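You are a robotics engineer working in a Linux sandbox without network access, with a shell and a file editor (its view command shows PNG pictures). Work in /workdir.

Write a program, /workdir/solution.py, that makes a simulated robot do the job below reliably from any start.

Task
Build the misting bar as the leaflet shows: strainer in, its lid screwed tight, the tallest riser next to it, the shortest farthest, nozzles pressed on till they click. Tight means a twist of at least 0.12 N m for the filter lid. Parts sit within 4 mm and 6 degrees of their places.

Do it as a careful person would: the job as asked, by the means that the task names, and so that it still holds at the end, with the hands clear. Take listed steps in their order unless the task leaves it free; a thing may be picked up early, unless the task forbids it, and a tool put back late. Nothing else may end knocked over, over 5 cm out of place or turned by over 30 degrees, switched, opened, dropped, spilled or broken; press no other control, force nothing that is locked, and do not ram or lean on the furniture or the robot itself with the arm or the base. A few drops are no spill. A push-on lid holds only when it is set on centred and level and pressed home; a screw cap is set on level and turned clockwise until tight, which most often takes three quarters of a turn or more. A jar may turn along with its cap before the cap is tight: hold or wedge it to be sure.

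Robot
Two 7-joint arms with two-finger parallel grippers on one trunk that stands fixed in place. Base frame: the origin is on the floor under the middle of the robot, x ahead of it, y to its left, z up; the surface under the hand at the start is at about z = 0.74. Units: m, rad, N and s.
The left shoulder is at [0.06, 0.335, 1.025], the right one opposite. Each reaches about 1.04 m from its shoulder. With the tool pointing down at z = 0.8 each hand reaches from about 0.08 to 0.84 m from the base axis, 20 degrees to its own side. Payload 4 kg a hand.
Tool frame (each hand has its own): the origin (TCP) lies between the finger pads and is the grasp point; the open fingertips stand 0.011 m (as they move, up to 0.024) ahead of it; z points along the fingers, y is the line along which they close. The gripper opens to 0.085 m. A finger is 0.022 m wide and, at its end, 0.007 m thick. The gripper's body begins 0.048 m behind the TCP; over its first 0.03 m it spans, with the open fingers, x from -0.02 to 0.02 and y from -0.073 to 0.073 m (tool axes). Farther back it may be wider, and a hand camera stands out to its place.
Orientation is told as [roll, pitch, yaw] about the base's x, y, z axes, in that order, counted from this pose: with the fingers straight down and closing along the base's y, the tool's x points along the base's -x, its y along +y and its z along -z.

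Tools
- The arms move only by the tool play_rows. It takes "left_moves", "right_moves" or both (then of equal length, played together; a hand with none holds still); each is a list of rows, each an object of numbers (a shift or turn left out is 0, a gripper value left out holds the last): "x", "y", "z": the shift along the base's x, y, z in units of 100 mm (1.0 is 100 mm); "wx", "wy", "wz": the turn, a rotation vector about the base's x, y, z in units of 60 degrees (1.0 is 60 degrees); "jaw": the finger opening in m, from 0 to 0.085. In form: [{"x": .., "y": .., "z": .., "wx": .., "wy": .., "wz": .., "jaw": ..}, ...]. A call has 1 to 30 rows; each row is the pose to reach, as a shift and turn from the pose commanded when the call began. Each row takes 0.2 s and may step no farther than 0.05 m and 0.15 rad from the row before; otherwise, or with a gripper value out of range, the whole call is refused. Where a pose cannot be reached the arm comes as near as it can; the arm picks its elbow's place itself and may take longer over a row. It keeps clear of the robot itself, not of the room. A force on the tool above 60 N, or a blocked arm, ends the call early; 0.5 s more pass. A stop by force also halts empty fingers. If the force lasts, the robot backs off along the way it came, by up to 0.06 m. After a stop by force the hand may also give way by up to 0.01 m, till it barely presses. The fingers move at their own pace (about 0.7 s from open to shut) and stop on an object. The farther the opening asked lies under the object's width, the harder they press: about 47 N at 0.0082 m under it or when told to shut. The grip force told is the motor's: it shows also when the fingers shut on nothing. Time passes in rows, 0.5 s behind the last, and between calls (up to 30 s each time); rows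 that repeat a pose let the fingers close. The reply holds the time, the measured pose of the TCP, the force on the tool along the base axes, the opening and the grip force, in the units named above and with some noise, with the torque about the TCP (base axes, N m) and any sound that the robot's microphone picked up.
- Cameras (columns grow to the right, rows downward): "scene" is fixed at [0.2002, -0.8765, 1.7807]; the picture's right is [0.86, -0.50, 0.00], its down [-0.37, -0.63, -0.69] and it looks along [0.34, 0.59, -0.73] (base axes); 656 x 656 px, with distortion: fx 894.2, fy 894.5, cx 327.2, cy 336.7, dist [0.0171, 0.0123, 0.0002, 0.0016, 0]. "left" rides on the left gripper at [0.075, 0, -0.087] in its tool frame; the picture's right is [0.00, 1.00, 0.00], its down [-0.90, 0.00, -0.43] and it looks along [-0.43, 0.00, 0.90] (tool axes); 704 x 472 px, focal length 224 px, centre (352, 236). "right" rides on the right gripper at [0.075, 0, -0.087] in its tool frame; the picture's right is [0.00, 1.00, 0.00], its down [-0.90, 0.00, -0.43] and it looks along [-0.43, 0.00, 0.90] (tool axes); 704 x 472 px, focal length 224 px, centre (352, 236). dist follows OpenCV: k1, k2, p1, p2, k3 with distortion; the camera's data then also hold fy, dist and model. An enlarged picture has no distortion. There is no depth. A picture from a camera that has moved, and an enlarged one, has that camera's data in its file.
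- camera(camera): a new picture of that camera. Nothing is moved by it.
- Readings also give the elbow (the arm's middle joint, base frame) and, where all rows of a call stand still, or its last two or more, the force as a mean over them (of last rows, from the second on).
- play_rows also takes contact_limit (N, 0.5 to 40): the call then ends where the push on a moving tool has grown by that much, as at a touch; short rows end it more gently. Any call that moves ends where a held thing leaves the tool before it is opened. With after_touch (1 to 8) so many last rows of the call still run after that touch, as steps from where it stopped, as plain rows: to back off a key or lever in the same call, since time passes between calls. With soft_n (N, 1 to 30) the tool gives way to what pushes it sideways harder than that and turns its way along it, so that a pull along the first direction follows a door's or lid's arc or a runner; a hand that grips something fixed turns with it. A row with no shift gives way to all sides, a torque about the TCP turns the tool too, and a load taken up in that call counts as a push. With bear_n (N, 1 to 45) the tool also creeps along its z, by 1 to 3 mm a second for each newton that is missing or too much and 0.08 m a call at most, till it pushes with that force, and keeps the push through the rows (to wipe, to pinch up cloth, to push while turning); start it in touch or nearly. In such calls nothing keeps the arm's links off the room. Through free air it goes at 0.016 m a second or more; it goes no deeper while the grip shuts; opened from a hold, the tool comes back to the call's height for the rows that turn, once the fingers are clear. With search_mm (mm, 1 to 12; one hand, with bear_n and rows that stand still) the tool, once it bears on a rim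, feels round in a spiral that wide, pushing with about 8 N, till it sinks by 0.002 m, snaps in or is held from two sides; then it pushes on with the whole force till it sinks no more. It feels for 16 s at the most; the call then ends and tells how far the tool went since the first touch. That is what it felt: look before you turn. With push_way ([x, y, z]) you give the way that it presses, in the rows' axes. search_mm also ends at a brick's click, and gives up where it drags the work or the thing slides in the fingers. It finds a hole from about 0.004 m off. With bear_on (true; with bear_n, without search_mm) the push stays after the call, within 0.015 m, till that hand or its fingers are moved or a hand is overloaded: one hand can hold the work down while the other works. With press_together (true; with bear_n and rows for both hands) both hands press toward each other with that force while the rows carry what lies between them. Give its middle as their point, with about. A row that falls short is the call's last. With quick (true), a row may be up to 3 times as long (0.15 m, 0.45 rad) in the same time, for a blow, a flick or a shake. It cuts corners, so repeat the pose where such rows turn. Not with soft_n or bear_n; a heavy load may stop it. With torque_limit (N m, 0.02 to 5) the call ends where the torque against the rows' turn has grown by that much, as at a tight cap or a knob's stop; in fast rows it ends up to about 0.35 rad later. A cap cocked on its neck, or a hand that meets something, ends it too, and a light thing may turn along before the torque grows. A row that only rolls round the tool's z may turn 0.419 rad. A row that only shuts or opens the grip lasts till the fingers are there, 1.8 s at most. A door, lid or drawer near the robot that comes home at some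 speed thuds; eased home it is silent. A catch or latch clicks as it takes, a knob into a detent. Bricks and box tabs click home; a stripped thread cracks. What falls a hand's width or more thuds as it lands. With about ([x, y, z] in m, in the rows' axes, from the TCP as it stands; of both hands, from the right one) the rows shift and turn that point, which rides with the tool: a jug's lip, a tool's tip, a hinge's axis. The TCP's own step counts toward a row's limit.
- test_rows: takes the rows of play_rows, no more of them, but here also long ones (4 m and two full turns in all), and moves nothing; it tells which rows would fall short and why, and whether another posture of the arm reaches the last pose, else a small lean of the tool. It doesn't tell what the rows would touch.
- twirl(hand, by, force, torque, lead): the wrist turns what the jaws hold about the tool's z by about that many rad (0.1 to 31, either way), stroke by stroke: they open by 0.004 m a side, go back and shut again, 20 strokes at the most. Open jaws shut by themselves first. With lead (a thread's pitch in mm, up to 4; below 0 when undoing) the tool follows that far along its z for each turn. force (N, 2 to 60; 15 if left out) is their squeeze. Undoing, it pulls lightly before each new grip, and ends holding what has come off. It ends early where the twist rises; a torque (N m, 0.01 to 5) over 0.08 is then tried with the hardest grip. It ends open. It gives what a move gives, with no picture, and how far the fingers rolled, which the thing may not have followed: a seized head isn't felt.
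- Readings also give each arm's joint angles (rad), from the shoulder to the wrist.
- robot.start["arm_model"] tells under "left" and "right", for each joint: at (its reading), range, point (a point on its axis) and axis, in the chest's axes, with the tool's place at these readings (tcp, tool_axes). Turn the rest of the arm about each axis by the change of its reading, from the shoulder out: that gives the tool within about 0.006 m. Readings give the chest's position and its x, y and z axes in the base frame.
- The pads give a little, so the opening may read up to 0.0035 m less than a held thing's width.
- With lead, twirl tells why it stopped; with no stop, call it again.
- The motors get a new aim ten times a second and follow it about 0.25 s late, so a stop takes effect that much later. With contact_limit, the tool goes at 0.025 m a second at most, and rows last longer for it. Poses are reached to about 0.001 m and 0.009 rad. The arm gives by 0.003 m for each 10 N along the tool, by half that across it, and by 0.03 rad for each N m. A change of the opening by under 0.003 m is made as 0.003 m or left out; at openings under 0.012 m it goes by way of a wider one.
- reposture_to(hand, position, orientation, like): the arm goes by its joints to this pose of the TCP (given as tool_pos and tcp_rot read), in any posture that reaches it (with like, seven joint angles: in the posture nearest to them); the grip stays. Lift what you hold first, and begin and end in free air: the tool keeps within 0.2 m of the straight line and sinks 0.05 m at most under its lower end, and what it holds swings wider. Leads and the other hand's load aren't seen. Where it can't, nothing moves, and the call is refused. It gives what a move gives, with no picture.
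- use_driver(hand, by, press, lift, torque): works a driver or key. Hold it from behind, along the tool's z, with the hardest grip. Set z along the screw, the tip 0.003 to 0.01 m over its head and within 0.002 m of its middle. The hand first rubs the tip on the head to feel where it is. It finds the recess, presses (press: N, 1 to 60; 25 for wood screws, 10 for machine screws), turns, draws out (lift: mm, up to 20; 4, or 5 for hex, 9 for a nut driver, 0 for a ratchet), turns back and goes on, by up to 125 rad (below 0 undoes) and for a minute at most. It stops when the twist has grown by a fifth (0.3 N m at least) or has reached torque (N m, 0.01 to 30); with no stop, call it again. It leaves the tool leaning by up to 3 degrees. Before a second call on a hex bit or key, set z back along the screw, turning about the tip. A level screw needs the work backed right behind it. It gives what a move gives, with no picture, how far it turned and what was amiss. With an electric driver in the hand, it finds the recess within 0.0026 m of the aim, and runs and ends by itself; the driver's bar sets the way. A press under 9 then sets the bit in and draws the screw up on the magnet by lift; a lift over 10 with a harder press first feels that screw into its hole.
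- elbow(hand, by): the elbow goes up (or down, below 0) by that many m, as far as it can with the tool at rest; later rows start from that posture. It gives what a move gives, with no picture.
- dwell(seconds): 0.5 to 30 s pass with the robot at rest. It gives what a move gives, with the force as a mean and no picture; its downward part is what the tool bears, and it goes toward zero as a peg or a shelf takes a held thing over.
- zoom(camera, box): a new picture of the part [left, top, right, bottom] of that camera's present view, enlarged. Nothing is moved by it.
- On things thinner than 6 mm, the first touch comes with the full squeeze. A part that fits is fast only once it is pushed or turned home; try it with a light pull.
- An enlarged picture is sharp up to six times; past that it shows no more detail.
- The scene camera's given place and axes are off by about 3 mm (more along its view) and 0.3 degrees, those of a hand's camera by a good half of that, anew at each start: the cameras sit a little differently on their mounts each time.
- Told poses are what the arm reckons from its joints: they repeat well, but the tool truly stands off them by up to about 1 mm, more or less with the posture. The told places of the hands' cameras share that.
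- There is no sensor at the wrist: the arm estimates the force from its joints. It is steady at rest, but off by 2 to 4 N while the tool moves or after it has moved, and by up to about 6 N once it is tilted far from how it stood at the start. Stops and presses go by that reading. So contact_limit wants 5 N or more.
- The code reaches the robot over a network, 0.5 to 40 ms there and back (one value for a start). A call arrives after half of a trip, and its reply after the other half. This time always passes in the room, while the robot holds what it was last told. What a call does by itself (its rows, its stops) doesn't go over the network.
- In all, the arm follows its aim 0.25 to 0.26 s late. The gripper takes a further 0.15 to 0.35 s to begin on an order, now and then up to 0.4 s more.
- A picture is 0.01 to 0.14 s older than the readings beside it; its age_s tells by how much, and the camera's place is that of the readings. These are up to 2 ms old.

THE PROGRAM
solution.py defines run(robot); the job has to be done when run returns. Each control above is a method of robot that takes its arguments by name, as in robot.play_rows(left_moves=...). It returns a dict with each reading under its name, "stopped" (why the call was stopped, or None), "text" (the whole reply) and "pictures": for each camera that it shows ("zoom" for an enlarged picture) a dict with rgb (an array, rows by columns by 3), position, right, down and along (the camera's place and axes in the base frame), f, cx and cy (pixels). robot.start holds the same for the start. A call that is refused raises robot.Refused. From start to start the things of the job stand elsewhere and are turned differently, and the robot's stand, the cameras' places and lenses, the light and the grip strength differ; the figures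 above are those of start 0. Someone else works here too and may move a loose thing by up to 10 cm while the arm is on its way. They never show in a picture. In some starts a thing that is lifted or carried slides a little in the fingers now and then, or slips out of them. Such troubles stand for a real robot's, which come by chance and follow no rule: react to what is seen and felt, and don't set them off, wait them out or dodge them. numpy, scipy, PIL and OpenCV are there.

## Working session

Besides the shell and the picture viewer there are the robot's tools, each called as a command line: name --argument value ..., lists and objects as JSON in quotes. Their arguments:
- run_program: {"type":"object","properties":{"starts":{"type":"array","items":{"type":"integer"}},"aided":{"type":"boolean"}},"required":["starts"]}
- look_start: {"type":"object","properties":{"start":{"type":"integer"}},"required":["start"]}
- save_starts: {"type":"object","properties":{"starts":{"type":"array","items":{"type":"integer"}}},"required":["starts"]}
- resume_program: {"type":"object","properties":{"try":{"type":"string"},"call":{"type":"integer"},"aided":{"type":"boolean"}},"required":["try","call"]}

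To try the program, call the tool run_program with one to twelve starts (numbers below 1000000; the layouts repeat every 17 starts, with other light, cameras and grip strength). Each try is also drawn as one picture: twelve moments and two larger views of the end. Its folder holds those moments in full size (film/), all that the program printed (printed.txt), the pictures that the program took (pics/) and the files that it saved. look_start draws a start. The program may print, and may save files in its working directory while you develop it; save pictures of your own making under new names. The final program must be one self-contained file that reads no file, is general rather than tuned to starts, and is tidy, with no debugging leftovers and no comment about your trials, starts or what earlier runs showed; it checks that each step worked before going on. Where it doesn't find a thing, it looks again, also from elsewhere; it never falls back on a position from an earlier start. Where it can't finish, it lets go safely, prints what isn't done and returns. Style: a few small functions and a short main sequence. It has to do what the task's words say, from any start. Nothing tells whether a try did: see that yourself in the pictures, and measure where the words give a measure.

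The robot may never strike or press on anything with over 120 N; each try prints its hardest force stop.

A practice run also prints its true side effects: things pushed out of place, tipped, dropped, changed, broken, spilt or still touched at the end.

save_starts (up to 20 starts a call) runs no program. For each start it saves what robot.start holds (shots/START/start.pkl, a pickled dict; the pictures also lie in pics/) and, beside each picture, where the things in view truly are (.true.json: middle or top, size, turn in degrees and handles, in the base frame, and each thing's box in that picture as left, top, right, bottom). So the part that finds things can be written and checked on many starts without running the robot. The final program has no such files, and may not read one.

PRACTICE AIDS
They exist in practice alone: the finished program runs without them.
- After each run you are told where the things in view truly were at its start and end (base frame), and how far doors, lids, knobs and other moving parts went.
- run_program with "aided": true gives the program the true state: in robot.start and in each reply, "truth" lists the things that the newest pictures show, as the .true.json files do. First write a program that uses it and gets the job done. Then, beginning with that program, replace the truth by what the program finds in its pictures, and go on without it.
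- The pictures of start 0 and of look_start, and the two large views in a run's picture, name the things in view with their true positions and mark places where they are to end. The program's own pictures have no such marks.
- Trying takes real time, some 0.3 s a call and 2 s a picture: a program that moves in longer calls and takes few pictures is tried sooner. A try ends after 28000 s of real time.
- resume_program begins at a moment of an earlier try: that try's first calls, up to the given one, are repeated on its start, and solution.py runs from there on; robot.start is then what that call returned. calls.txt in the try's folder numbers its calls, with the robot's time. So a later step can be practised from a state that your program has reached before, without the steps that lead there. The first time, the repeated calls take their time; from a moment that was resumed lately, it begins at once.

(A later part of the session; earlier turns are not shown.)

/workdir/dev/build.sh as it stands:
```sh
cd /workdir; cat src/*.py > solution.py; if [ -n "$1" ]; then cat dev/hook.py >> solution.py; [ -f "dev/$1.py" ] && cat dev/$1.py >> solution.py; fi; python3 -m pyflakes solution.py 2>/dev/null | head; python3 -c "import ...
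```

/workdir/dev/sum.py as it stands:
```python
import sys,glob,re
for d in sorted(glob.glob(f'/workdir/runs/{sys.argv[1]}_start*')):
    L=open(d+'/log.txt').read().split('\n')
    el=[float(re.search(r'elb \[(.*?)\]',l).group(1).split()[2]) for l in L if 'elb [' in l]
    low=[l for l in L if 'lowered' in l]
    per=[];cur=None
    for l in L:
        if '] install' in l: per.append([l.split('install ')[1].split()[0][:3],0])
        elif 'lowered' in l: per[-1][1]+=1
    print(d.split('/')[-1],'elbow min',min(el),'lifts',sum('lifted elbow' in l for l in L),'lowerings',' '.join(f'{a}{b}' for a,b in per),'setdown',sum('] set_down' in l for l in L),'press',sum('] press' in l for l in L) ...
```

run_program --starts '[51,53,58,63]'

```text
start 51: the program ran to its end; ended at 613 s after 414 calls; force stops 0; side effects: none; picture: runs/043_start51/film.png
truly, at the start (base frame, m): strainer middle [0.568, 0.234, 0.778], turned -96.0 degrees; tall riser middle [0.63, -0.267, 0.827], turned -90.0 degrees; medium riser middle [0.69, -0.267, 0.812], turned -90.0 degrees; short riser middle [0.57, -0.267, 0.797], turned -90.0 degrees; filter lid middle [0.748, 0.211, 0.769], turned -97.0 degrees; mist nozzle middle [0.559, -0.342, 0.762], turned 115.0 degrees; mist nozzle middle [0.645, -0.32, 0.762], turned -79.0 degrees; mist nozzle middle [0.684, -0.408, 0.75], turned -82.0 degrees; mist manifold middle [0.63, -0.05, 0.789], turned -90.0 degrees; green potting board middle [0.62, -0.052, 0.76], turned -90.0 degrees
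truly, at the end (base frame, m): strainer middle [0.63, 0.043, 0.815], turned -93.0 degrees; tall riser middle [0.63, -0.037, 0.86], turned -69.0 degrees; medium riser middle [0.631, -0.102, 0.845], turned -56.0 degrees; short riser middle [0.631, -0.167, 0.83], turned -66.0 degrees; filter lid middle [0.63, 0.043, 0.829], turned -117.0 degrees; mist nozzle middle [0.631, -0.102, 0.903], turned -69.0 degrees; mist nozzle middle [0.63, -0.037, 0.933], turned 157.0 degrees; mist nozzle middle [0.631, -0.167, 0.873], turned -124.0 degrees
The misting bar is built.

start 53: the program ran to its end; ended at 734 s after 512 calls; force stops 0; side effects: none; picture: runs/043_start53/film.png
truly, at the start (base frame, m): strainer middle [0.579, 0.22, 0.778], turned -58.0 degrees; tall riser middle [0.68, -0.117, 0.827], turned -90.0 degrees; medium riser middle [0.74, -0.117, 0.812], turned -90.0 degrees; short riser middle [0.62, -0.117, 0.797], turned -90.0 degrees; filter lid middle [0.73, 0.333, 0.769], turned -90.0 degrees; mist nozzle middle [0.658, -0.154, 0.762], turned -103.0 degrees; mist nozzle middle [0.712, -0.157, 0.762], turned -5.0 degrees; mist nozzle middle [0.766, -0.165, 0.762], turned 120.0 degrees; green potting board middle [0.67, 0.098, 0.76], turned -90.0 degrees; mist manifold middle [0.68, 0.1, 0.789], turned -90.0 degrees
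truly, at the end (base frame, m): tall riser middle [0.68, 0.114, 0.86], turned -72.0 degrees; medium riser middle [0.68, 0.049, 0.845], turned -77.0 degrees; short riser middle [0.681, -0.016, 0.83], turned -83.0 degrees; filter lid middle [0.679, 0.194, 0.829], turned -100.0 degrees; mist nozzle middle [0.68, 0.049, 0.903], turned -142.0 degrees; mist nozzle middle [0.68, 0.114, 0.933], turned -142.0 degrees; mist nozzle middle [0.681, -0.016, 0.873], turned -115.0 degrees
The misting bar is built.

start 58: the program ran to its end; ended at 686 s after 487 calls; force stops 0; side effects: none; picture: runs/043_start58/film.png
truly, at the start (base frame, m): strainer middle [0.516, 0.221, 0.778], turned 121.0 degrees; tall riser middle [0.63, -0.167, 0.827], turned -90.0 degrees; medium riser middle [0.69, -0.167, 0.812], turned -90.0 degrees; short riser middle [0.57, -0.167, 0.797], turned -90.0 degrees; filter lid middle [0.707, 0.287, 0.769], turned -26.0 degrees; mist nozzle middle [0.595, -0.209, 0.762], turned -163.0 degrees; mist nozzle middle [0.655, -0.259, 0.762], turned -35.0 degrees; mist nozzle middle [0.791, -0.272, 0.75], turned -46.0 degrees; mist manifold middle [0.63, 0.049, 0.789], turned -90.0 degrees; green potting board middle [0.62, 0.048, 0.76], turned -90.0 degrees
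truly, at the end (base frame, m): strainer middle [0.631, 0.144, 0.815], turned 116.0 degrees; tall riser middle [0.632, 0.063, 0.86], turned -77.0 degrees; medium riser middle [0.631, -0.001, 0.845], turned -77.0 degrees; short riser middle [0.632, -0.066, 0.83], turned -70.0 degrees; filter lid middle [0.632, 0.144, 0.829], turned -39.0 degrees; mist nozzle middle [0.631, -0.001, 0.903], turned 168.0 degrees; mist nozzle middle [0.632, 0.063, 0.933], turned -134.0 degrees; mist nozzle middle [0.632, -0.066, 0.873], turned 69.0 degrees
The misting bar is built.

start 63: the program ran to its end; ended at 630 s after 441 calls; force stops 0; side effects: none; picture: runs/043_start63/film.png
truly, at the start (base frame, m): strainer middle [0.563, 0.203, 0.778], turned -28.0 degrees; tall riser middle [0.68, -0.217, 0.827], turned -90.0 degrees; medium riser middle [0.74, -0.217, 0.812], turned -90.0 degrees; short riser middle [0.62, -0.217, 0.797], turned -90.0 degrees; filter lid middle [0.702, 0.237, 0.769], turned -172.0 degrees; mist nozzle middle [0.583, -0.291, 0.762], turned 47.0 degrees; mist nozzle middle [0.662, -0.253, 0.762], turned 161.0 degrees; mist nozzle middle [0.773, -0.326, 0.762], turned 123.0 degrees; mist manifold middle [0.68, 0.0, 0.789], turned -90.0 degrees; green potting board middle [0.67, -0.002, 0.76], turned -90.0 degrees
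truly, at the end (base frame, m): strainer middle [0.679, 0.094, 0.815], turned -30.0 degrees; tall riser middle [0.68, 0.014, 0.86], turned -68.0 degrees; medium riser middle [0.681, -0.051, 0.845], turned -83.0 degrees; short riser middle [0.682, -0.116, 0.83], turned -83.0 degrees; filter lid middle [0.68, 0.094, 0.829], turned 179.0 degrees; mist nozzle middle [0.68, 0.014, 0.933], turned -158.0 degrees; mist nozzle middle [0.682, -0.116, 0.873], turned -121.0 degrees; mist nozzle middle [0.681, -0.051, 0.903], turned -119.0 degrees
The misting bar is built.
```

```bash
cd /workdir && cp solution.py keep/solution_043.py && for s in 51 53 58 63; do grep -c . runs/043_start$s/printed.txt; done; ls runs/043_start53 runs/043_start53/film; tail -3 runs/043_start53/calls.txt
```

```text
1
1
1
1
runs/043_start53:
calls.txt
film
film.png
pics
printed.txt
solution.py

runs/043_start53/film:
00_0s.png
01_30s.png
02_56s.png
03_83s.png
04_105s.png
05_135s.png
06_258s.png
07_322s.png
08_399s.png
09_494s.png
10_612s.png
11_734s.png
510 730.3 s zoom
511 730.4 s test_rows
512 733.8 s play_rows
```

View /workdir/runs/043_start53/film.png

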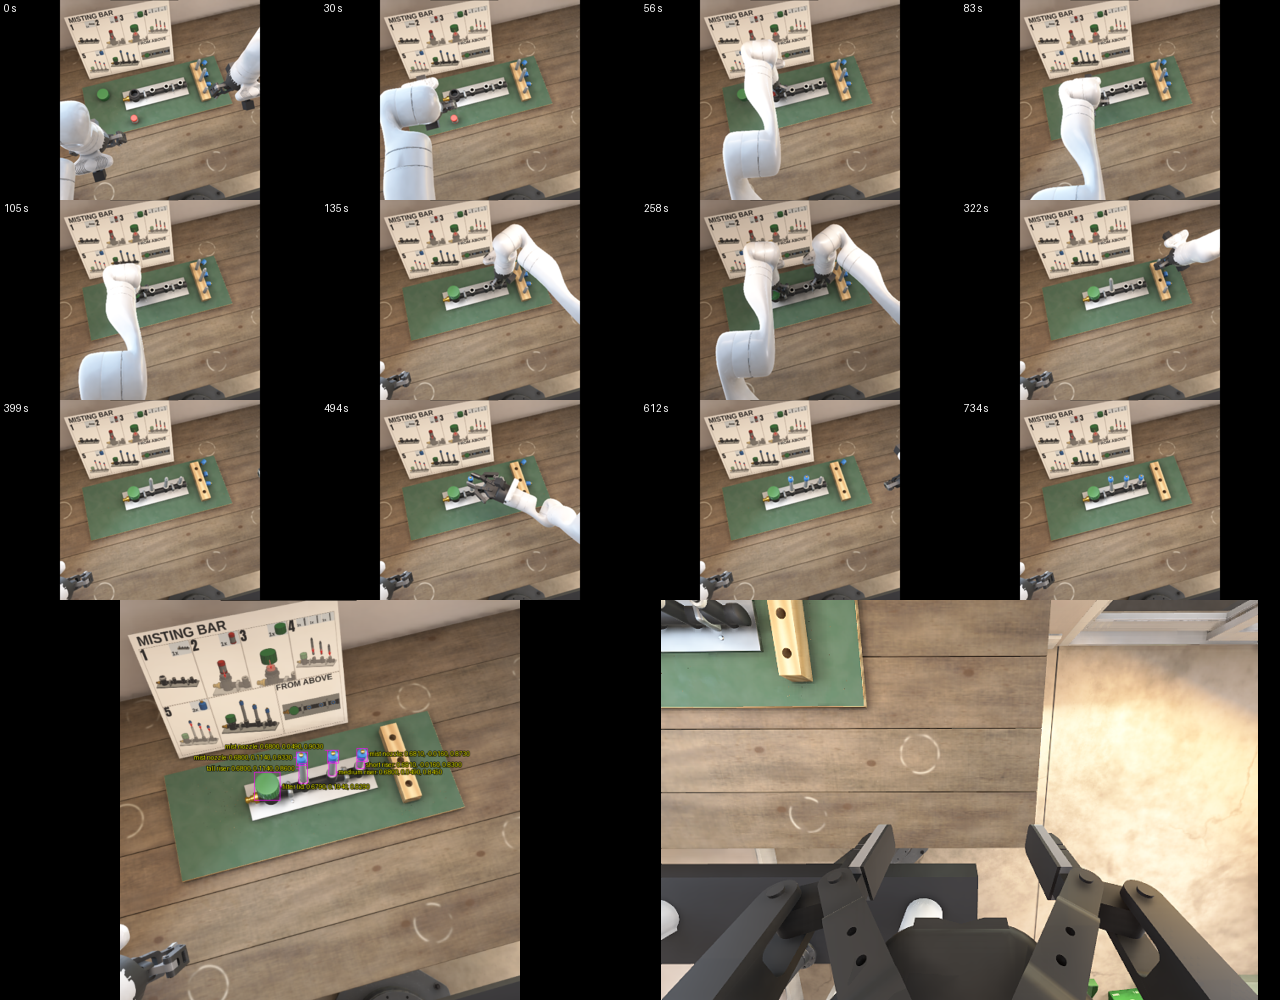

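```bash
cd /workdir && sh dev/build.sh dbg; df -h /workdir | tail -1; du -sh runs
```

```text
1577 solution.py
/dev/vda        252G  8.4G   73G  11% /
6.9G	runs
```

run_program --starts '[69,71,72,73,74,76,77,78,79,81,82,83]' --aided true

```text
start 69: the program ran to its end; ended at 696 s after 470 calls; force stops 0; side effects: none; picture: runs/044_start69/film.png
truly, at the start (base frame, m): strainer middle [0.503, 0.223, 0.755], turned -95.0 degrees; tall riser middle [0.68, -0.217, 0.827], turned -90.0 degrees; medium riser middle [0.74, -0.217, 0.812], turned -90.0 degrees; short riser middle [0.62, -0.217, 0.797], turned -90.0 degrees; filter lid middle [0.728, 0.301, 0.769], turned 52.0 degrees; mist nozzle middle [0.584, -0.264, 0.762], turned 47.0 degrees; mist nozzle middle [0.686, -0.312, 0.762], turned 17.0 degrees; mist nozzle middle [0.728, -0.279, 0.762], turned 50.0 degrees; mist manifold middle [0.68, 0.0, 0.789], turned -90.0 degrees; green potting board middle [0.67, -0.002, 0.76], turned -90.0 degrees
truly, at the end (base frame, m): tall riser middle [0.68, 0.014, 0.86], turned -73.0 degrees; medium riser middle [0.681, -0.051, 0.845], turned -80.0 degrees; short riser middle [0.681, -0.117, 0.83], turned -82.0 degrees; filter lid middle [0.68, 0.094, 0.829], turned 32.0 degrees; mist nozzle middle [0.681, -0.051, 0.903], turned -155.0 degrees; mist nozzle middle [0.68, 0.014, 0.933], turned -146.0 degrees; mist nozzle middle [0.681, -0.116, 0.873], turned -105.0 degrees
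Trying again: the right arm stopped: stopped in row 10 (right hand): the held thing left the tool; the commanded pose is now the measured one
The misting bar is built.

start 71: the program ran to its end; ended at 658 s after 466 calls; force stops 0; side effects: none; picture: runs/044_start71/film.png
truly, at the start (base frame, m): strainer middle [0.629, 0.275, 0.778], turned 41.0 degrees; tall riser middle [0.68, -0.217, 0.827], turned -90.0 degrees; medium riser middle [0.74, -0.217, 0.812], turned -90.0 degrees; short riser middle [0.62, -0.217, 0.797], turned -90.0 degrees; filter lid middle [0.703, 0.28, 0.769], turned 150.0 degrees; mist nozzle middle [0.596, -0.369, 0.751], turned -116.0 degrees; mist nozzle middle [0.686, -0.312, 0.762], turned -35.0 degrees; mist nozzle middle [0.785, -0.295, 0.763], turned 121.0 degrees; mist manifold middle [0.68, 0.0, 0.789], turned -90.0 degrees
truly, at the end (base frame, m): strainer middle [0.681, 0.094, 0.815], turned 15.0 degrees; tall riser middle [0.681, 0.013, 0.86], turned -72.0 degrees; medium riser middle [0.681, -0.052, 0.845], turned -79.0 degrees; short riser middle [0.681, -0.116, 0.83], turned -83.0 degrees; filter lid middle [0.681, 0.094, 0.829], turned 134.0 degrees; mist nozzle middle [0.681, -0.052, 0.903], turned 82.0 degrees; mist nozzle middle [0.681, 0.013, 0.933], turned 177.0 degrees; mist nozzle middle [0.681, -0.116, 0.873], turned -107.0 degrees
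Trying again: the strainer is no longer where it was
The misting bar is built.

start 72: the program ran to its end; ended at 607 s after 420 calls; force stops 0; side effects: none; picture: runs/044_start72/film.png
truly, at the start (base frame, m): strainer middle [0.588, 0.21, 0.778], turned -116.0 degrees; tall riser middle [0.68, -0.217, 0.827], turned -90.0 degrees; medium riser middle [0.74, -0.217, 0.812], turned -90.0 degrees; short riser middle [0.62, -0.217, 0.797], turned -90.0 degrees; filter lid middle [0.759, 0.294, 0.769], turned -165.0 degrees; mist nozzle middle [0.586, -0.258, 0.762], turned -110.0 degrees; mist nozzle middle [0.699, -0.262, 0.762], turned -70.0 degrees; mist nozzle middle [0.776, -0.252, 0.762], turned 130.0 degrees; mist manifold middle [0.68, 0.0, 0.789], turned -90.0 degrees
truly, at the end (base frame, m): strainer middle [0.68, 0.094, 0.815], turned -121.0 degrees; tall riser middle [0.681, 0.013, 0.86], turned -69.0 degrees; medium riser middle [0.68, -0.051, 0.845], turned -82.0 degrees; short riser middle [0.681, -0.116, 0.83], turned -83.0 degrees; filter lid middle [0.68, 0.094, 0.829], turned -178.0 degrees; mist nozzle middle [0.68, -0.051, 0.903], turned -150.0 degrees; mist nozzle middle [0.681, 0.014, 0.933], turned -136.0 degrees; mist nozzle middle [0.681, -0.116, 0.873], turned -118.0 degrees
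The misting bar is built.

start 73: the program ran to its end; ended at 645 s after 468 calls; force stops 0; side effects: none; picture: runs/044_start73/film.png
truly, at the start (base frame, m): strainer middle [0.564, 0.309, 0.778], turned -112.0 degrees; tall riser middle [0.63, -0.117, 0.827], turned -90.0 degrees; medium riser middle [0.69, -0.117, 0.812], turned -90.0 degrees; short riser middle [0.57, -0.117, 0.797], turned -90.0 degrees; filter lid middle [0.706, 0.332, 0.769], turned 46.0 degrees; mist nozzle middle [0.558, -0.216, 0.762], turned 141.0 degrees; mist nozzle middle [0.651, -0.171, 0.762], turned 29.0 degrees; mist nozzle middle [0.7, -0.192, 0.766], turned -90.0 degrees; mist manifold middle [0.63, 0.099, 0.789], turned -90.0 degrees; green potting board middle [0.62, 0.098, 0.76], turned -90.0 degrees
truly, at the end (base frame, m): tall riser middle [0.63, 0.113, 0.86], turned -72.0 degrees; medium riser middle [0.631, 0.049, 0.845], turned -83.0 degrees; short riser middle [0.631, -0.016, 0.83], turned -85.0 degrees; filter lid middle [0.63, 0.194, 0.829], turned 37.0 degrees; mist nozzle middle [0.631, -0.016, 0.873], turned -115.0 degrees; mist nozzle middle [0.63, 0.113, 0.933], turned -137.0 degrees; mist nozzle middle [0.631, 0.049, 0.903], turned -74.0 degrees
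Trying again: the fingers missed the nozzle
The misting bar is built.

start 74: the program ran to its end; ended at 644 s after 464 calls; force stops 0; side effects: none; picture: runs/044_start74/film.png
truly, at the start (base frame, m): strainer middle [0.581, 0.232, 0.778], turned -122.0 degrees; tall riser middle [0.68, -0.217, 0.827], turned -90.0 degrees; medium riser middle [0.74, -0.217, 0.812], turned -90.0 degrees; short riser middle [0.62, -0.217, 0.797], turned -90.0 degrees; filter lid middle [0.755, 0.289, 0.769], turned 32.0 degrees; mist nozzle middle [0.6, -0.279, 0.762], turned -75.0 degrees; mist nozzle middle [0.673, -0.305, 0.762], turned 127.0 degrees; mist nozzle middle [0.782, -0.373, 0.75], turned -122.0 degrees; mist manifold middle [0.68, 0.0, 0.789], turned -90.0 degrees
truly, at the end (base frame, m): strainer middle [0.68, 0.094, 0.815], turned -133.0 degrees; tall riser middle [0.681, 0.014, 0.86], turned -77.0 degrees; medium riser middle [0.681, -0.051, 0.845], turned -78.0 degrees; short riser middle [0.681, -0.116, 0.83], turned -80.0 degrees; filter lid middle [0.681, 0.094, 0.829], turned 16.0 degrees; mist nozzle middle [0.681, 0.014, 0.933], turned 162.0 degrees; mist nozzle middle [0.681, -0.051, 0.903], turned -167.0 degrees; mist nozzle middle [0.681, -0.116, 0.873], turned 27.0 degrees
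The misting bar is built.

start 76: the program ran to its end; ended at 600 s after 412 calls; force stops 0; side effects: none; picture: runs/044_start76/film.png
truly, at the start (base frame, m): strainer middle [0.578, 0.222, 0.778], turned 63.0 degrees; tall riser middle [0.68, -0.217, 0.827], turned -90.0 degrees; medium riser middle [0.74, -0.217, 0.812], turned -90.0 degrees; short riser middle [0.62, -0.217, 0.797], turned -90.0 degrees; filter lid middle [0.772, 0.283, 0.769], turned -99.0 degrees; mist nozzle middle [0.657, -0.312, 0.762], turned 12.0 degrees; mist nozzle middle [0.68, -0.25, 0.762], turned 4.0 degrees; mist nozzle middle [0.753, -0.323, 0.762], turned -34.0 degrees; green potting board middle [0.67, -0.002, 0.76], turned -90.0 degrees; mist manifold middle [0.68, 0.0, 0.789], turned -90.0 degrees
truly, at the end (base frame, m): strainer middle [0.681, 0.096, 0.815], turned 58.0 degrees; tall riser middle [0.681, 0.015, 0.86], turned -72.0 degrees; medium riser middle [0.681, -0.05, 0.845], turned -82.0 degrees; short riser middle [0.681, -0.115, 0.83], turned -84.0 degrees; filter lid middle [0.681, 0.095, 0.829], turned -116.0 degrees; mist nozzle middle [0.681, 0.015, 0.933], turned 179.0 degrees; mist nozzle middle [0.681, -0.115, 0.874], turned -142.0 degrees; mist nozzle middle [0.681, -0.05, 0.903], turned 159.0 degrees
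The misting bar is built.

start 77: the program ran to its end; ended at 613 s after 439 calls; force stops 0; side effects: none; picture: runs/044_start77/film.png
truly, at the start (base frame, m): strainer middle [0.585, 0.156, 0.778], turned -29.0 degrees; tall riser middle [0.68, -0.217, 0.827], turned -90.0 degrees; medium riser middle [0.74, -0.217, 0.812], turned -90.0 degrees; short riser middle [0.62, -0.217, 0.797], turned -90.0 degrees; filter lid middle [0.705, 0.337, 0.767], turned 166.0 degrees; mist nozzle middle [0.56, -0.23, 0.763], turned 105.0 degrees; mist nozzle middle [0.69, -0.292, 0.766], turned -90.0 degrees; mist nozzle middle [0.771, -0.309, 0.763], turned -11.0 degrees; mist manifold middle [0.68, -0.001, 0.789], turned -90.0 degrees; green potting board middle [0.67, -0.002, 0.76], turned -90.0 degrees
truly, at the end (base frame, m): tall riser middle [0.681, 0.014, 0.86], turned -71.0 degrees; medium riser middle [0.681, -0.051, 0.845], turned -68.0 degrees; short riser middle [0.681, -0.116, 0.83], turned -77.0 degrees; filter lid middle [0.681, 0.094, 0.829], turned 127.0 degrees; mist nozzle middle [0.681, 0.014, 0.933], turned 12.0 degrees; mist nozzle middle [0.682, -0.051, 0.903], turned -62.0 degrees; mist nozzle middle [0.681, -0.117, 0.873], turned -108.0 degrees
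Trying again: the right arm stopped: stopped in row 13 (right hand): the held thing left the tool; the commanded pose is now the measured one
The misting bar is built.

start 78: the program ran to its end; ended at 706 s after 502 calls; force stops 0; side effects: none; picture: runs/044_start78/film.png
truly, at the start (base frame, m): strainer middle [0.613, 0.233, 0.778], turned -109.0 degrees; tall riser middle [0.68, -0.217, 0.827], turned -90.0 degrees; medium riser middle [0.74, -0.217, 0.812], turned -90.0 degrees; short riser middle [0.62, -0.217, 0.797], turned -90.0 degrees; filter lid middle [0.733, 0.31, 0.769], turned 149.0 degrees; mist nozzle middle [0.596, -0.263, 0.762], turned -131.0 degrees; mist nozzle middle [0.692, -0.311, 0.762], turned 51.0 degrees; mist nozzle middle [0.786, -0.284, 0.762], turned 50.0 degrees; mist manifold middle [0.68, -0.001, 0.789], turned -90.0 degrees; green potting board middle [0.67, -0.002, 0.76], turned -90.0 degrees
truly, at the end (base frame, m): tall riser middle [0.681, 0.014, 0.86], turned -73.0 degrees; medium riser middle [0.681, -0.051, 0.845], turned -78.0 degrees; short riser middle [0.681, -0.117, 0.83], turned -80.0 degrees; filter lid middle [0.681, 0.094, 0.829], turned 134.0 degrees; mist nozzle middle [0.681, -0.051, 0.903], turned -144.0 degrees; mist nozzle middle [0.682, -0.117, 0.873], turned 175.0 degrees; mist nozzle middle [0.681, 0.014, 0.933], turned 167.0 degrees
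Trying again: the right arm stopped: stopped in row 9 (right hand): the held thing left the tool; the commanded pose is now the measured one
The misting bar is built.

start 79: the program ran to its end; ended at 662 s after 452 calls; force stops 0; side effects: none; picture: runs/044_start79/film.png
truly, at the start (base frame, m): strainer middle [0.65, 0.249, 0.778], turned -175.0 degrees; tall riser middle [0.68, -0.217, 0.827], turned -90.0 degrees; medium riser middle [0.74, -0.217, 0.812], turned -90.0 degrees; short riser middle [0.62, -0.217, 0.797], turned -90.0 degrees; filter lid middle [0.782, 0.293, 0.769], turned -69.0 degrees; mist nozzle middle [0.637, -0.274, 0.762], turned -51.0 degrees; mist nozzle middle [0.629, -0.379, 0.751], turned -144.0 degrees; mist nozzle middle [0.732, -0.343, 0.75], turned -83.0 degrees; mist manifold middle [0.68, 0.0, 0.789], turned -90.0 degrees
truly, at the end (base frame, m): strainer middle [0.681, 0.094, 0.815], turned 173.0 degrees; tall riser middle [0.681, 0.013, 0.86], turned -70.0 degrees; medium riser middle [0.681, -0.052, 0.845], turned -80.0 degrees; short riser middle [0.681, -0.116, 0.83], turned -84.0 degrees; filter lid middle [0.681, 0.094, 0.829], turned -84.0 degrees; mist nozzle middle [0.681, -0.052, 0.903], turned -80.0 degrees; mist nozzle middle [0.681, 0.013, 0.933], turned -127.0 degrees; mist nozzle middle [0.681, -0.117, 0.873], turned -141.0 degrees
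Trying again: the fingers missed the nozzle
Trying again: the fingers missed the nozzle
The misting bar is built.

start 81: the program ran to its end; ended at 629 s after 449 calls; force stops 0; side effects: none; picture: runs/044_start81/film.png
truly, at the start (base frame, m): strainer middle [0.664, 0.252, 0.778], turned -169.0 degrees; tall riser middle [0.68, -0.217, 0.827], turned -90.0 degrees; medium riser middle [0.74, -0.217, 0.812], turned -90.0 degrees; short riser middle [0.62, -0.217, 0.797], turned -90.0 degrees; filter lid middle [0.783, 0.287, 0.769], turned -124.0 degrees; mist nozzle middle [0.662, -0.314, 0.762], turned -73.0 degrees; mist nozzle middle [0.714, -0.277, 0.762], turned -105.0 degrees; mist nozzle middle [0.788, -0.368, 0.75], turned -70.0 degrees; mist manifold middle [0.68, 0.0, 0.789], turned -90.0 degrees; green potting board middle [0.67, -0.002, 0.76], turned -90.0 degrees
truly, at the end (base frame, m): tall riser middle [0.68, 0.014, 0.86], turned -72.0 degrees; medium riser middle [0.68, -0.051, 0.845], turned -79.0 degrees; short riser middle [0.681, -0.117, 0.83], turned -68.0 degrees; filter lid middle [0.68, 0.094, 0.829], turned -140.0 degrees; mist nozzle middle [0.68, 0.014, 0.933], turned 179.0 degrees; mist nozzle middle [0.68, -0.051, 0.903], turned -141.0 degrees; mist nozzle middle [0.681, -0.116, 0.873], turned 127.0 degrees
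Trying again: the right arm stopped: stopped in row 4 (right hand): the held thing left the tool; the commanded pose is now the measured one
The misting bar is built.

start 82: the program ran to its end; ended at 710 s after 484 calls; force stops 0; side effects: none; picture: runs/044_start82/film.png
truly, at the start (base frame, m): strainer middle [0.454, 0.253, 0.754], turned -97.0 degrees; tall riser middle [0.63, -0.167, 0.827], turned -90.0 degrees; medium riser middle [0.69, -0.167, 0.812], turned -90.0 degrees; short riser middle [0.57, -0.167, 0.797], turned -90.0 degrees; filter lid middle [0.687, 0.302, 0.769], turned -23.0 degrees; mist nozzle middle [0.567, -0.207, 0.762], turned -23.0 degrees; mist nozzle middle [0.71, -0.299, 0.751], turned 100.0 degrees; mist nozzle middle [0.79, -0.216, 0.751], turned -153.0 degrees; green potting board middle [0.62, 0.048, 0.76], turned -90.0 degrees; mist manifold middle [0.63, 0.05, 0.789], turned -90.0 degrees
truly, at the end (base frame, m): strainer middle [0.631, 0.144, 0.815], turned -153.0 degrees; tall riser middle [0.631, 0.064, 0.86], turned -76.0 degrees; medium riser middle [0.631, -0.001, 0.845], turned -73.0 degrees; short riser middle [0.631, -0.066, 0.83], turned -66.0 degrees; filter lid middle [0.631, 0.144, 0.829], turned -41.0 degrees; mist nozzle middle [0.631, 0.064, 0.933], turned 178.0 degrees; mist nozzle middle [0.631, -0.066, 0.873], turned 102.0 degrees; mist nozzle middle [0.631, -0.001, 0.903], turned 49.0 degrees
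The misting bar is built.

start 83: the program ran to its end; ended at 609 s after 404 calls; force stops 0; side effects: none; picture: runs/044_start83/film.png
truly, at the start (base frame, m): strainer middle [0.587, 0.225, 0.778], turned -173.0 degrees; tall riser middle [0.63, -0.267, 0.827], turned -90.0 degrees; medium riser middle [0.69, -0.267, 0.812], turned -90.0 degrees; short riser middle [0.57, -0.267, 0.797], turned -90.0 degrees; filter lid middle [0.678, 0.25, 0.769], turned 28.0 degrees; mist nozzle middle [0.56, -0.373, 0.762], turned -174.0 degrees; mist nozzle middle [0.665, -0.417, 0.75], turned -74.0 degrees; mist nozzle middle [0.771, -0.311, 0.75], turned 3.0 degrees; mist manifold middle [0.63, -0.05, 0.789], turned -90.0 degrees; green potting board middle [0.62, -0.052, 0.76], turned -90.0 degrees
truly, at the end (base frame, m): strainer middle [0.63, 0.044, 0.815], turned 158.0 degrees; tall riser middle [0.631, -0.036, 0.86], turned -67.0 degrees; medium riser middle [0.631, -0.102, 0.845], turned -64.0 degrees; short riser middle [0.631, -0.167, 0.83], turned -60.0 degrees; filter lid middle [0.63, 0.044, 0.829], turned 25.0 degrees; mist nozzle middle [0.631, -0.102, 0.903], turned -62.0 degrees; mist nozzle middle [0.631, -0.036, 0.934], turned -89.0 degrees; mist nozzle middle [0.631, -0.167, 0.873], turned 26.0 degrees
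The misting bar is built.
```

```bash
cd /workdir; python3 dev/sum.py 044 | cut -c1-260; for s in 69 71 72 73 74 76 77 78 79 81 82 83; do echo -n "$s: clicks $(grep -c 'click True' runs/044_start$s/log.txt) presses $(grep -c '] press' runs/044_start$s/log.txt) "; grep "act twirl" runs/044_start$s/log.txt | tail -1 | cut -c1-150; done
```

```text
044_start69 elbow min 1192.0 lifts 0 lowerings str3 lid1 tal1 med1 sho1 noz0 noz2 noz2 noz2 setdown 0 press 1 took-no 0 95.6] cpu 50.171993097
044_start71 elbow min 1186.0 lifts 0 lowerings str0 str1 lid5 tal1 med1 sho1 noz2 noz2 noz2 setdown 0 press 2 took-no 0 57.8] cpu 47.041562002
044_start72 elbow min 1178.0 lifts 0 lowerings str1 lid1 tal1 med1 sho1 noz2 noz2 noz2 setdown 1 press 1 took-no 0 06.8] cpu 48.841230696
044_start73 elbow min 1174.0 lifts 0 lowerings str1 lid1 tal1 med1 sho1 noz0 noz2 noz2 noz2 setdown 0 press 2 took-no 0 44.6] cpu 48.150713148
044_start74 elbow min 1160.0 lifts 0 lowerings str1 lid1 tal1 med1 sho1 noz2 noz2 noz2 setdown 1 press 3 took-no 0 44.4] cpu 48.925636869
044_start76 elbow min 1173.0 lifts 0 lowerings str1 lid1 tal1 med1 sho1 noz2 noz2 noz2 setdown 1 press 1 took-no 0 00.1] cpu 47.769552952
044_start77 elbow min 1155.0 lifts 0 lowerings str1 lid1 tal1 med1 sho1 noz0 noz2 noz2 noz2 setdown 0 press 1 took-no 0 13.0] cpu 47.311159594
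044_start78 elbow min 1172.0 lifts 0 lowerings str1 lid1 tal1 med1 sho1 noz0 noz2 noz2 noz2 setdown 2 press 1 took-no 0 05.7] cpu 57.545608143
044_start79 elbow min 1167.0 lifts 0 lowerings str1 lid1 tal1 med1 sho1 noz2 noz0 noz2 noz0 noz2 setdown 1 press 1 took-no 0 61.7] cpu 55.619028555
044_start81 elbow min 1118.0 lifts 0 lowerings str1 lid1 tal1 med1 sho1 noz2 noz2 noz0 noz2 setdown 0 press 1 took-no 0 629.0] cpu 48.54290202
044_start82 elbow min 1100.0 lifts 0 lowerings str1 lid1 tal1 med1 sho1 noz2 noz2 noz2 setdown 3 press 1 took-no 0 10.3] cpu 62.268336523
044_start83 elbow min 1133.0 lifts 0 lowerings str1 lid1 tal1 med1 sho1 noz2 noz2 noz2 setdown 1 press 1 took-no 0 08.8] cpu 50.530221023
69: clicks 3 presses 1 [ 280.3]   act twirl the twist at the wrist rose to the torque asked for left p [681.1  94.  842.8] q 0.38 1.04 0.04 0.80 -0.03 1.30 -0.05 F [ 2.2 -1.
71: clicks 3 presses 2 [ 278.4]   act twirl the twist at the wrist rose to the torque asked for left p [680.5  92.9 847.1] q 0.37 1.04 0.02 0.80 -0.02 1.31 -0.04 F [1.3 1.8 
72: clicks 3 presses 1 [ 231.0]   act twirl the twist at the wrist rose to the torque asked for left p [678.4  93.4 849.9] q 0.37 1.02 0.02 0.83 -0.02 1.29 -0.05 F [-0.3 -2.
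73: clicks 3 presses 2 [ 220.0]   act twirl the twist at the wrist rose to the torque asked for left p [630.3 193.9 847.1] q 0.00 0.89 -0.48 1.23 0.41 1.12 1.82 F [-0.6  0.5
74: clicks 3 presses 3 [ 224.2]   act twirl the twist at the wrist rose to the torque asked for left p [680.7  93.6 848.7] q 0.24 1.06 -0.36 0.81 0.33 1.32 1.85 F [ 0.9 -0.3
76: clicks 3 presses 1 [ 223.2]   act twirl the twist at the wrist rose to the torque asked for left p [679.4  94.6 845.8] q 0.25 1.06 -0.36 0.81 0.33 1.31 1.84 F [-0.9  0.8
77: clicks 3 presses 1 [ 227.0]   act twirl the twist at the wrist rose to the torque asked for left p [680.2  93.5 846.9] q 0.37 1.03 0.02 0.81 -0.03 1.30 -0.04 F [-0.5  0.
78: clicks 3 presses 1 [ 231.3]   act twirl the twist at the wrist rose to the torque asked for left p [680.7  93.3 847.9] q 0.25 1.07 -0.36 0.77 0.32 1.35 1.85 F [ 0.3 -0.7
79: clicks 3 presses 1 [ 225.8]   act twirl the twist at the wrist rose to the torque asked for left p [679.8  92.8 846.1] q 0.24 1.07 -0.36 0.78 0.32 1.34 1.84 F [0.  1.2 1
81: clicks 3 presses 1 [ 220.5]   act twirl the twist at the wrist rose to the torque asked for left p [679.4  93.9 845.9] q 0.24 1.07 -0.36 0.79 0.33 1.34 1.83 F [ 1.  -0.4
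82: clicks 2 presses 1 [ 251.5]   act twirl the twist at the wrist rose to the torque asked for left p [630.8 144.5 847.3] q 0.08 0.92 -0.51 1.17 0.45 1.15 1.91 F [-0.4 -1.4
83: clicks 3 presses 1 [ 229.9]   act twirl the twist at the wrist rose to the torque asked for left p [629.2  43.8 848.4] q 0.44 0.94 -0.05 1.02 0.04 1.16 0.16 F [-0.5  0.9
```

```bash
cd /workdir && for s in 73 79; do grep -B5 -A0 "fingers missed" runs/044_start$s/log.txt | sed 's/  */ /g; s/\[ /[/g' | cut -c1-200; echo; done; grep "pushed" runs/044_start76/log.txt runs/044_start83/log.txt | grep -v "from.*click False 0.0" | sed 's/  */ /g; s/\[ /[/g' | cut -c14-220 | grep "click True"
```

```text
[353.6] fit#66 look_at nozzle 0.72 foot [640.1 -176.3 761.9] tilt 90.0 err [-0.6 2.4 -0.1] tilt 90
[353.6] fit#67 look_at nozzle 0.76 foot [569.2 -220.9 761.9] tilt 90.0 err [-1.8 1.8 -0.1] tilt 90
[353.6] fit#68 look_at nozzle 0.71 foot [700.7 -189.6 752. ] tilt 0.0 err [-0.3 2.4 0. ] tilt 0
[361.3] fit#69 look_at nozzle 0.76 foot [638.4 -178.5 761.9] tilt 90.0 err [-2.3 0.3 -0.1] tilt 90
[365.3] feel short 1.1 lat [0.1 0.1] F [0. 0.2 0.9] 
[369.2] >> Trying again: the fingers missed the nozzle

[431.0] act reposture_to None right p [539.5 -280. 1064.5] q 0.29 0.23 0.22 1.57 -0.04 1.08 -0.07 F [2.9 -1.3 0.6] gap 31.5 gf 0.1 elb [154. -307. 1434.] 
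[434.3] fit#73 look_at nozzle 0.71 foot [744.1 -341.8 749.9] tilt 90.0 err [-1.8 -0.1 -0.1] tilt 90
[434.3] fit#74 look_at nozzle 0.80 foot [646.6 -264.6 761.9] tilt 90.0 err [-2.3 0.5 -0.1] tilt 90
[443.5] fit#75 look_at nozzle 0.75 foot [649.1 -265.4 761.9] tilt 90.0 err [0.3 -0.3 -0.1] tilt 90
[447.5] feel short 0.6 lat [-0.1 -0.3] F [1.7 -2.1 3.1] 
[451.1] >> Trying again: the fingers missed the nozzle
--
[519.1] search nozzle on the short riser
[530.9] act reposture_to None right p [540.4 -280. 1065.3] q 0.34 0.23 0.28 1.57 -0.05 1.09 -0.06 F [1.6 0. 1. ] gap 31.5 gf 0.1 elb [155. -303. 1434.] 
[533.8] fit#89 look_at nozzle 0.73 foot [744.2 -342.4 749.9] tilt 90.0 err [-1.8 -0.5 -0.1] tilt 90
[542.9] fit#90 look_at nozzle 0.73 foot [745.3 -340.5 749.9] tilt 90.0 err [-0.6 1.2 -0.1] tilt 90
[547.4] feel short 6.8 lat [0.6 0.2] F [1.1 -1.4 1. ] stop
[549.1] >> Trying again: the fingers missed the nozzle

t76/log.txt:[404.9] pushed [667.4 12.9 929.1] F [0.3 -2. 18. ] from -0.3 click True 0.1/7 0.4/9 0.7/11 0.9/12 1.3/15 1.9/18 2.1/18 2.3/20 6.0/18
t76/log.txt:[479.2] pushed [667.9 -48.8 899.6] F [-0.1 -1.7 25.3] from -0.1 click True 0.2/7 0.5/9 1.6/10 1.7/12 2.3/14 2.4/16 2.8/18 2.9/19 3.2/22 4.0/24 4.2/26 4.2/27 8.4/25
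t76/log.txt:[578.3] pushed [671.8 -125.6 869.7] F [1.2 -1. 15.8] from -0.1 click True 0.2/8 0.7/10 1.1/12 1.4/13 1.9/15 2.3/16 5.4/16
t83/log.txt:[405.4] pushed [615.5 -34.9 926. ] F [1.1 -0.7 15.6] from -1.2 click True 0.2/8 0.5/10 0.9/12 1.6/15 2.3/17 4.6/17
t83/log.txt:[483.5] pushed [634. -116.9 896.3] F [-0.3 -0.4 22.2] from -0.2 click True 0.2/7 0.9/9 1.0/11 1.7/12 2.2/14 2.8/17 2.9/18 3.3/21 3.6/23 4.3/25 8.0/22
t83/log.txt:[585.8] pushed [631. -181.8 866.2] F [0.7 -0.8 15.3] from -0.6 click True 0.0/10 0.1/11 0.6/13 1.4/16 4.0/15 5.5/16
```

```bash
cd /workdir && grep -n "install nozzle\|pushed\|lowered\|sits nozzle\|act play" runs/044_start82/log.txt | sed 's/  */ /g; s/\[ /[/g' | cut -c1-230 | tail -26; echo; grep "pushed\|\] press\|lowered" runs/044_start74/log.txt | sed 's/  */ /g; s/\[ /[/g' | cut -c1-230 | tail -14; echo; grep "lowered\|measure_held\| insert" runs/044_start71/log.txt | sed 's/  */ /g; s/\[ /[/g' | cut -c1-160 | sed -n 5,24p
```

```text
77:[295.3] pushed [625. 59.9 918.1] F [-0.1 -1.7 12.2] from 0.1 click False 0.0/8 0.0/10 0.0/12
94:[334.2] lowered depth 26.2 lat [0.3 0.6] F [-0.7 -1.3 8.2] k 1.000
95:[336.3] pushed [628. -3.1 888.4] F [-3.7 -3. 16.1] from 1.7 click False 0.0/9 0.0/12 0.0/14
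111:[379.2] lowered depth 22.8 lat [-0.1 -0.4] F [1. 0.8 6. ] k 1.000
112:[381.4] pushed [631.8 -66.5 859.3] F [-1.6 -0.3 14.2] from -0.1 click False 0.0/9 0.0/12 0.0/14
114:[384.9] install nozzle on the tall riser
137:[464.0] lowered depth -1.0 lat [1.2 0.5] F [3.8 -1.7 5.6] k 1.000
139:[472.0] lowered depth 6.0 lat [0.8 0.3] F [3.2 -2.1 5.1] k 1.011
140:[478.4] act play_rows None right p [616. 61. 928.4] q 0.85 1.05 -0.10 1.92 -0.72 -1.50 0.19 F [3.7 -1.7 19.3] gap 20.4 gf 46.6 elb [304. -59. 1235.] : snap
141:[478.4] pushed [616. 61. 928.4] F [3.7 -1.7 19.3] from 0.4 click True 0.2/7 0.3/9 0.5/10 1.0/12 1.1/13 1.7/15 2.1/17 2.2/18 6.2/19
142:[482.1] sits nozzle on the tall riser True 0.80 [631.6 62.8 918.9] err [0.4 -1.1 -0.1] tilt 1
143:[482.1] install nozzle on the medium riser
165:[569.0] lowered depth 0.1 lat [0.8 0.4] F [4.1 -1.7 8.3] k 1.000
167:[576.9] lowered depth 4.1 lat [0.7 1.4] F [3.4 -1.6 6.6] k 0.999
168:[584.7] pushed [625.4 -12. 902. ] F [3.1 -1.8 29.8] from 0.7 click False 0.2/8 0.9/11 2.0/12 2.0/14 2.2/16 2.8/18 3.2/21 3.4/22 3.4/23 3.7/27 4.1/29
169:[585.6] act play_rows None right p [624.8 -13.3 901.5] q 0.33 1.12 0.30 1.93 0.82 -1.68 -0.26 F [4.1 -1.4 -1.1] gap 20.4 gf 46.8 elb [421. -213. 1208.] : snap
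170:[588.2] sits nozzle on the medium riser True 0.81 [631.4 -2.1 890. ] err [0.2 -1.3 1. ] tilt 0
171:[588.2] install nozzle on the short riser
191:[674.4] lowered depth 0.4 lat [0.4 1. ] F [3.3 -0.5 11.2] k 1.000
193:[682.4] lowered depth 5.6 lat [0. 0.1] F [3.6 0.6 7.8] k 0.994
194:[688.0] act play_rows None right p [631.1 -80.1 865.8] q -0.14 1.39 -0.07 1.22 1.66 -1.67 -0.54 F [3. -1.5 21.6] gap 20.4 gf 46.5 elb [469. -393. 1100.] : snap
195:[688.0] pushed [631.1 -80.1 865.8] F [3. -1.5 21.6] from 2.3 click True 0.2/8 0.3/11 1.2/13 1.3/15 1.8/17 2.3/20 4.8/18 6.2/19
196:[691.7] sits nozzle on the short riser True 0.77 [631.9 -67.8 859.5] err [1. -2. 0.5] tilt 1
199:[706.2] sits nozzle on the short riser True 0.76 [630.7 -71.4 863.7] err [-0.2 -5.6 4.7] tilt 1
200:[706.2] sits nozzle on the medium riser True 0.78 [631.5 -7.4 892.5] err [0.3 -6.6 3.5] tilt 0
201:[706.2] sits nozzle on the tall riser True 0.80 [631. 57.3 921.1] err [0. -6.8 2.1] tilt 0

[344.8] pushed [680.4 -116.6 860.5] F [-2.1 -2.9 13.9] from 0.7 click False 0.0/7 0.0/10 0.0/13
[393.0] lowered depth -1.0 lat [0.9 1. ] F [1.2 -1.9 3.5] k 1.000
[401.0] lowered depth 4.7 lat [1.1 1. ] F [1.4 -3.7 3.1] k 1.011
[410.3] pushed [665.7 12. 932.9] F [2.4 -2.4 27.4] from -0.9 click False 0.1/6 0.2/8 0.9/10 1.7/12 1.8/14 2.1/16 2.5/17 2.4/19 2.9/21 2.9/22 3.2/24 4.2/26 4.3/28
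[413.9] press 
[431.5] pushed [671.8 9.3 957.5] F [1.3 -1. 26.6] from 0.1 click True 0.0/2 0.0/3 0.1/5 0.2/7 0.2/9 0.4/11 0.5/13 0.4/14 0.6/16 0.6/18 0.7/20 0.8/22 0.9/24 0.9/27 4.4/26
[488.5] lowered depth -1.1 lat [1. 0.4] F [1.2 -1.9 6.2] k 1.000
[497.5] lowered depth 7.2 lat [0.7 1. ] F [1.7 -2. 6.1] k 1.014
[502.6] pushed [663.8 -51.1 899.9] F [2.7 -2.8 16.4] from 0.6 click True -0.1/8 0.3/10 0.7/11 0.8/13 1.3/15 1.9/18 5.6/16
[589.8] lowered depth -0.7 lat [0.6 0.2] F [0. 0.6 5.9] k 1.000
[597.8] lowered depth 4.8 lat [0.9 0.6] F [0.8 0.5 5. ] k 1.008
[605.6] pushed [672. -128.1 874.8] F [0.3 0.8 27.9] from -1.5 click False 0.1/9 0.2/10 1.1/13 1.4/15 1.6/16 2.2/19 2.6/21 2.5/22 2.9/25 3.4/27 3.6/29
[609.4] press 
[624.8] pushed [675.8 -127.8 897.4] F [1.5 1.1 24.6] from -0.5 click True -0.1/2 0.1/5 0.2/7 0.3/10 0.4/12 0.7/15 0.8/16 0.6/19 0.7/22 0.7/24 0.7/27 4.5/25

[67.7] lowered depth 36.9 lat [0.1 0.2] F [-1.1 1.8 7.6] k 1.000
[94.5] fit#31 measure_held filter lid 0.57 foot [622.1 113.2 865.4] tilt 0.4 err [2.1 -0.7 3.2] tilt 0
[94.5] fit#32 insert strainer 0.77 foot [681.6 93.2 792.1] tilt 0.0 err [1.6 -0.8 3.1] tilt 0
[96.0] fit#33 insert strainer 0.77 foot [681.6 93.3 792.5] tilt 0.0 err [1.6 -0.7 3.5] tilt 0
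[96.0] fit#34 measure_held filter lid 0.60 foot [682.2 93.9 864.9] tilt 0.8 err [2.3 -0.9 2.7] tilt 1
[101.9] lowered depth 0.3 lat [0.3 -0.1] F [1.5 1.4 7.8] k 1.000
[103.9] fit#35 measure_held filter lid 0.60 foot [681.9 93.6 866. ] tilt 1.6 err [2.4 -1.4 2.8] tilt 1
[109.0] lowered depth 0.7 lat [0.9 -0.1] F [1.2 3.1 6.5] k 1.000
[110.8] fit#36 measure_held filter lid 0.61 foot [681.2 93.8 864.6] tilt 2.2 err [2.8 -1.3 2.4] tilt 2
[116.7] lowered depth 0.5 lat [1.4 0.1] F [0.7 1.5 6.2] k 1.000
[118.5] fit#37 insert strainer 0.77 foot [681.6 93.3 792.5] tilt 0.0 err [1.6 -0.7 3.5] tilt 0
[118.5] fit#38 measure_held filter lid 0.60 foot [681.6 93.4 865.5] tilt 1.0 err [2.5 -1.4 3.3] tilt 0
[123.6] lowered depth 0.3 lat [0.5 0.1] F [-1.2 1.3 5.5] k 1.000
[125.6] fit#39 measure_held filter lid 0.61 foot [682.1 92.7 864.8] tilt 0.4 err [2.2 -1.2 2.6] tilt 1
[130.1] lowered depth 6.5 lat [0.4 -0.2] F [-1.2 0.5 7.1] k 1.000
[309.5] fit#50 measure_held tall riser 0.83 foot [624.5 -17.4 846.7] tilt 0.4 err [-3. 1.8 1.7] tilt 0
[309.5] fit#51 insert port 0.80 foot [678.1 15.1 790.6] tilt 0.0 
[311.9] fit#52 insert port 0.62 foot [678.2 15.1 790.3] tilt 0.0 
[311.9] fit#53 measure_held tall riser 0.81 foot [678.4 15.5 849.4] tilt 0.6 err [-2.1 2.1 1.4] tilt 1
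[321.1] lowered depth 22.4 lat [-0.2 0.2] F [-0.3 -1.2 4.7] k 1.000
```

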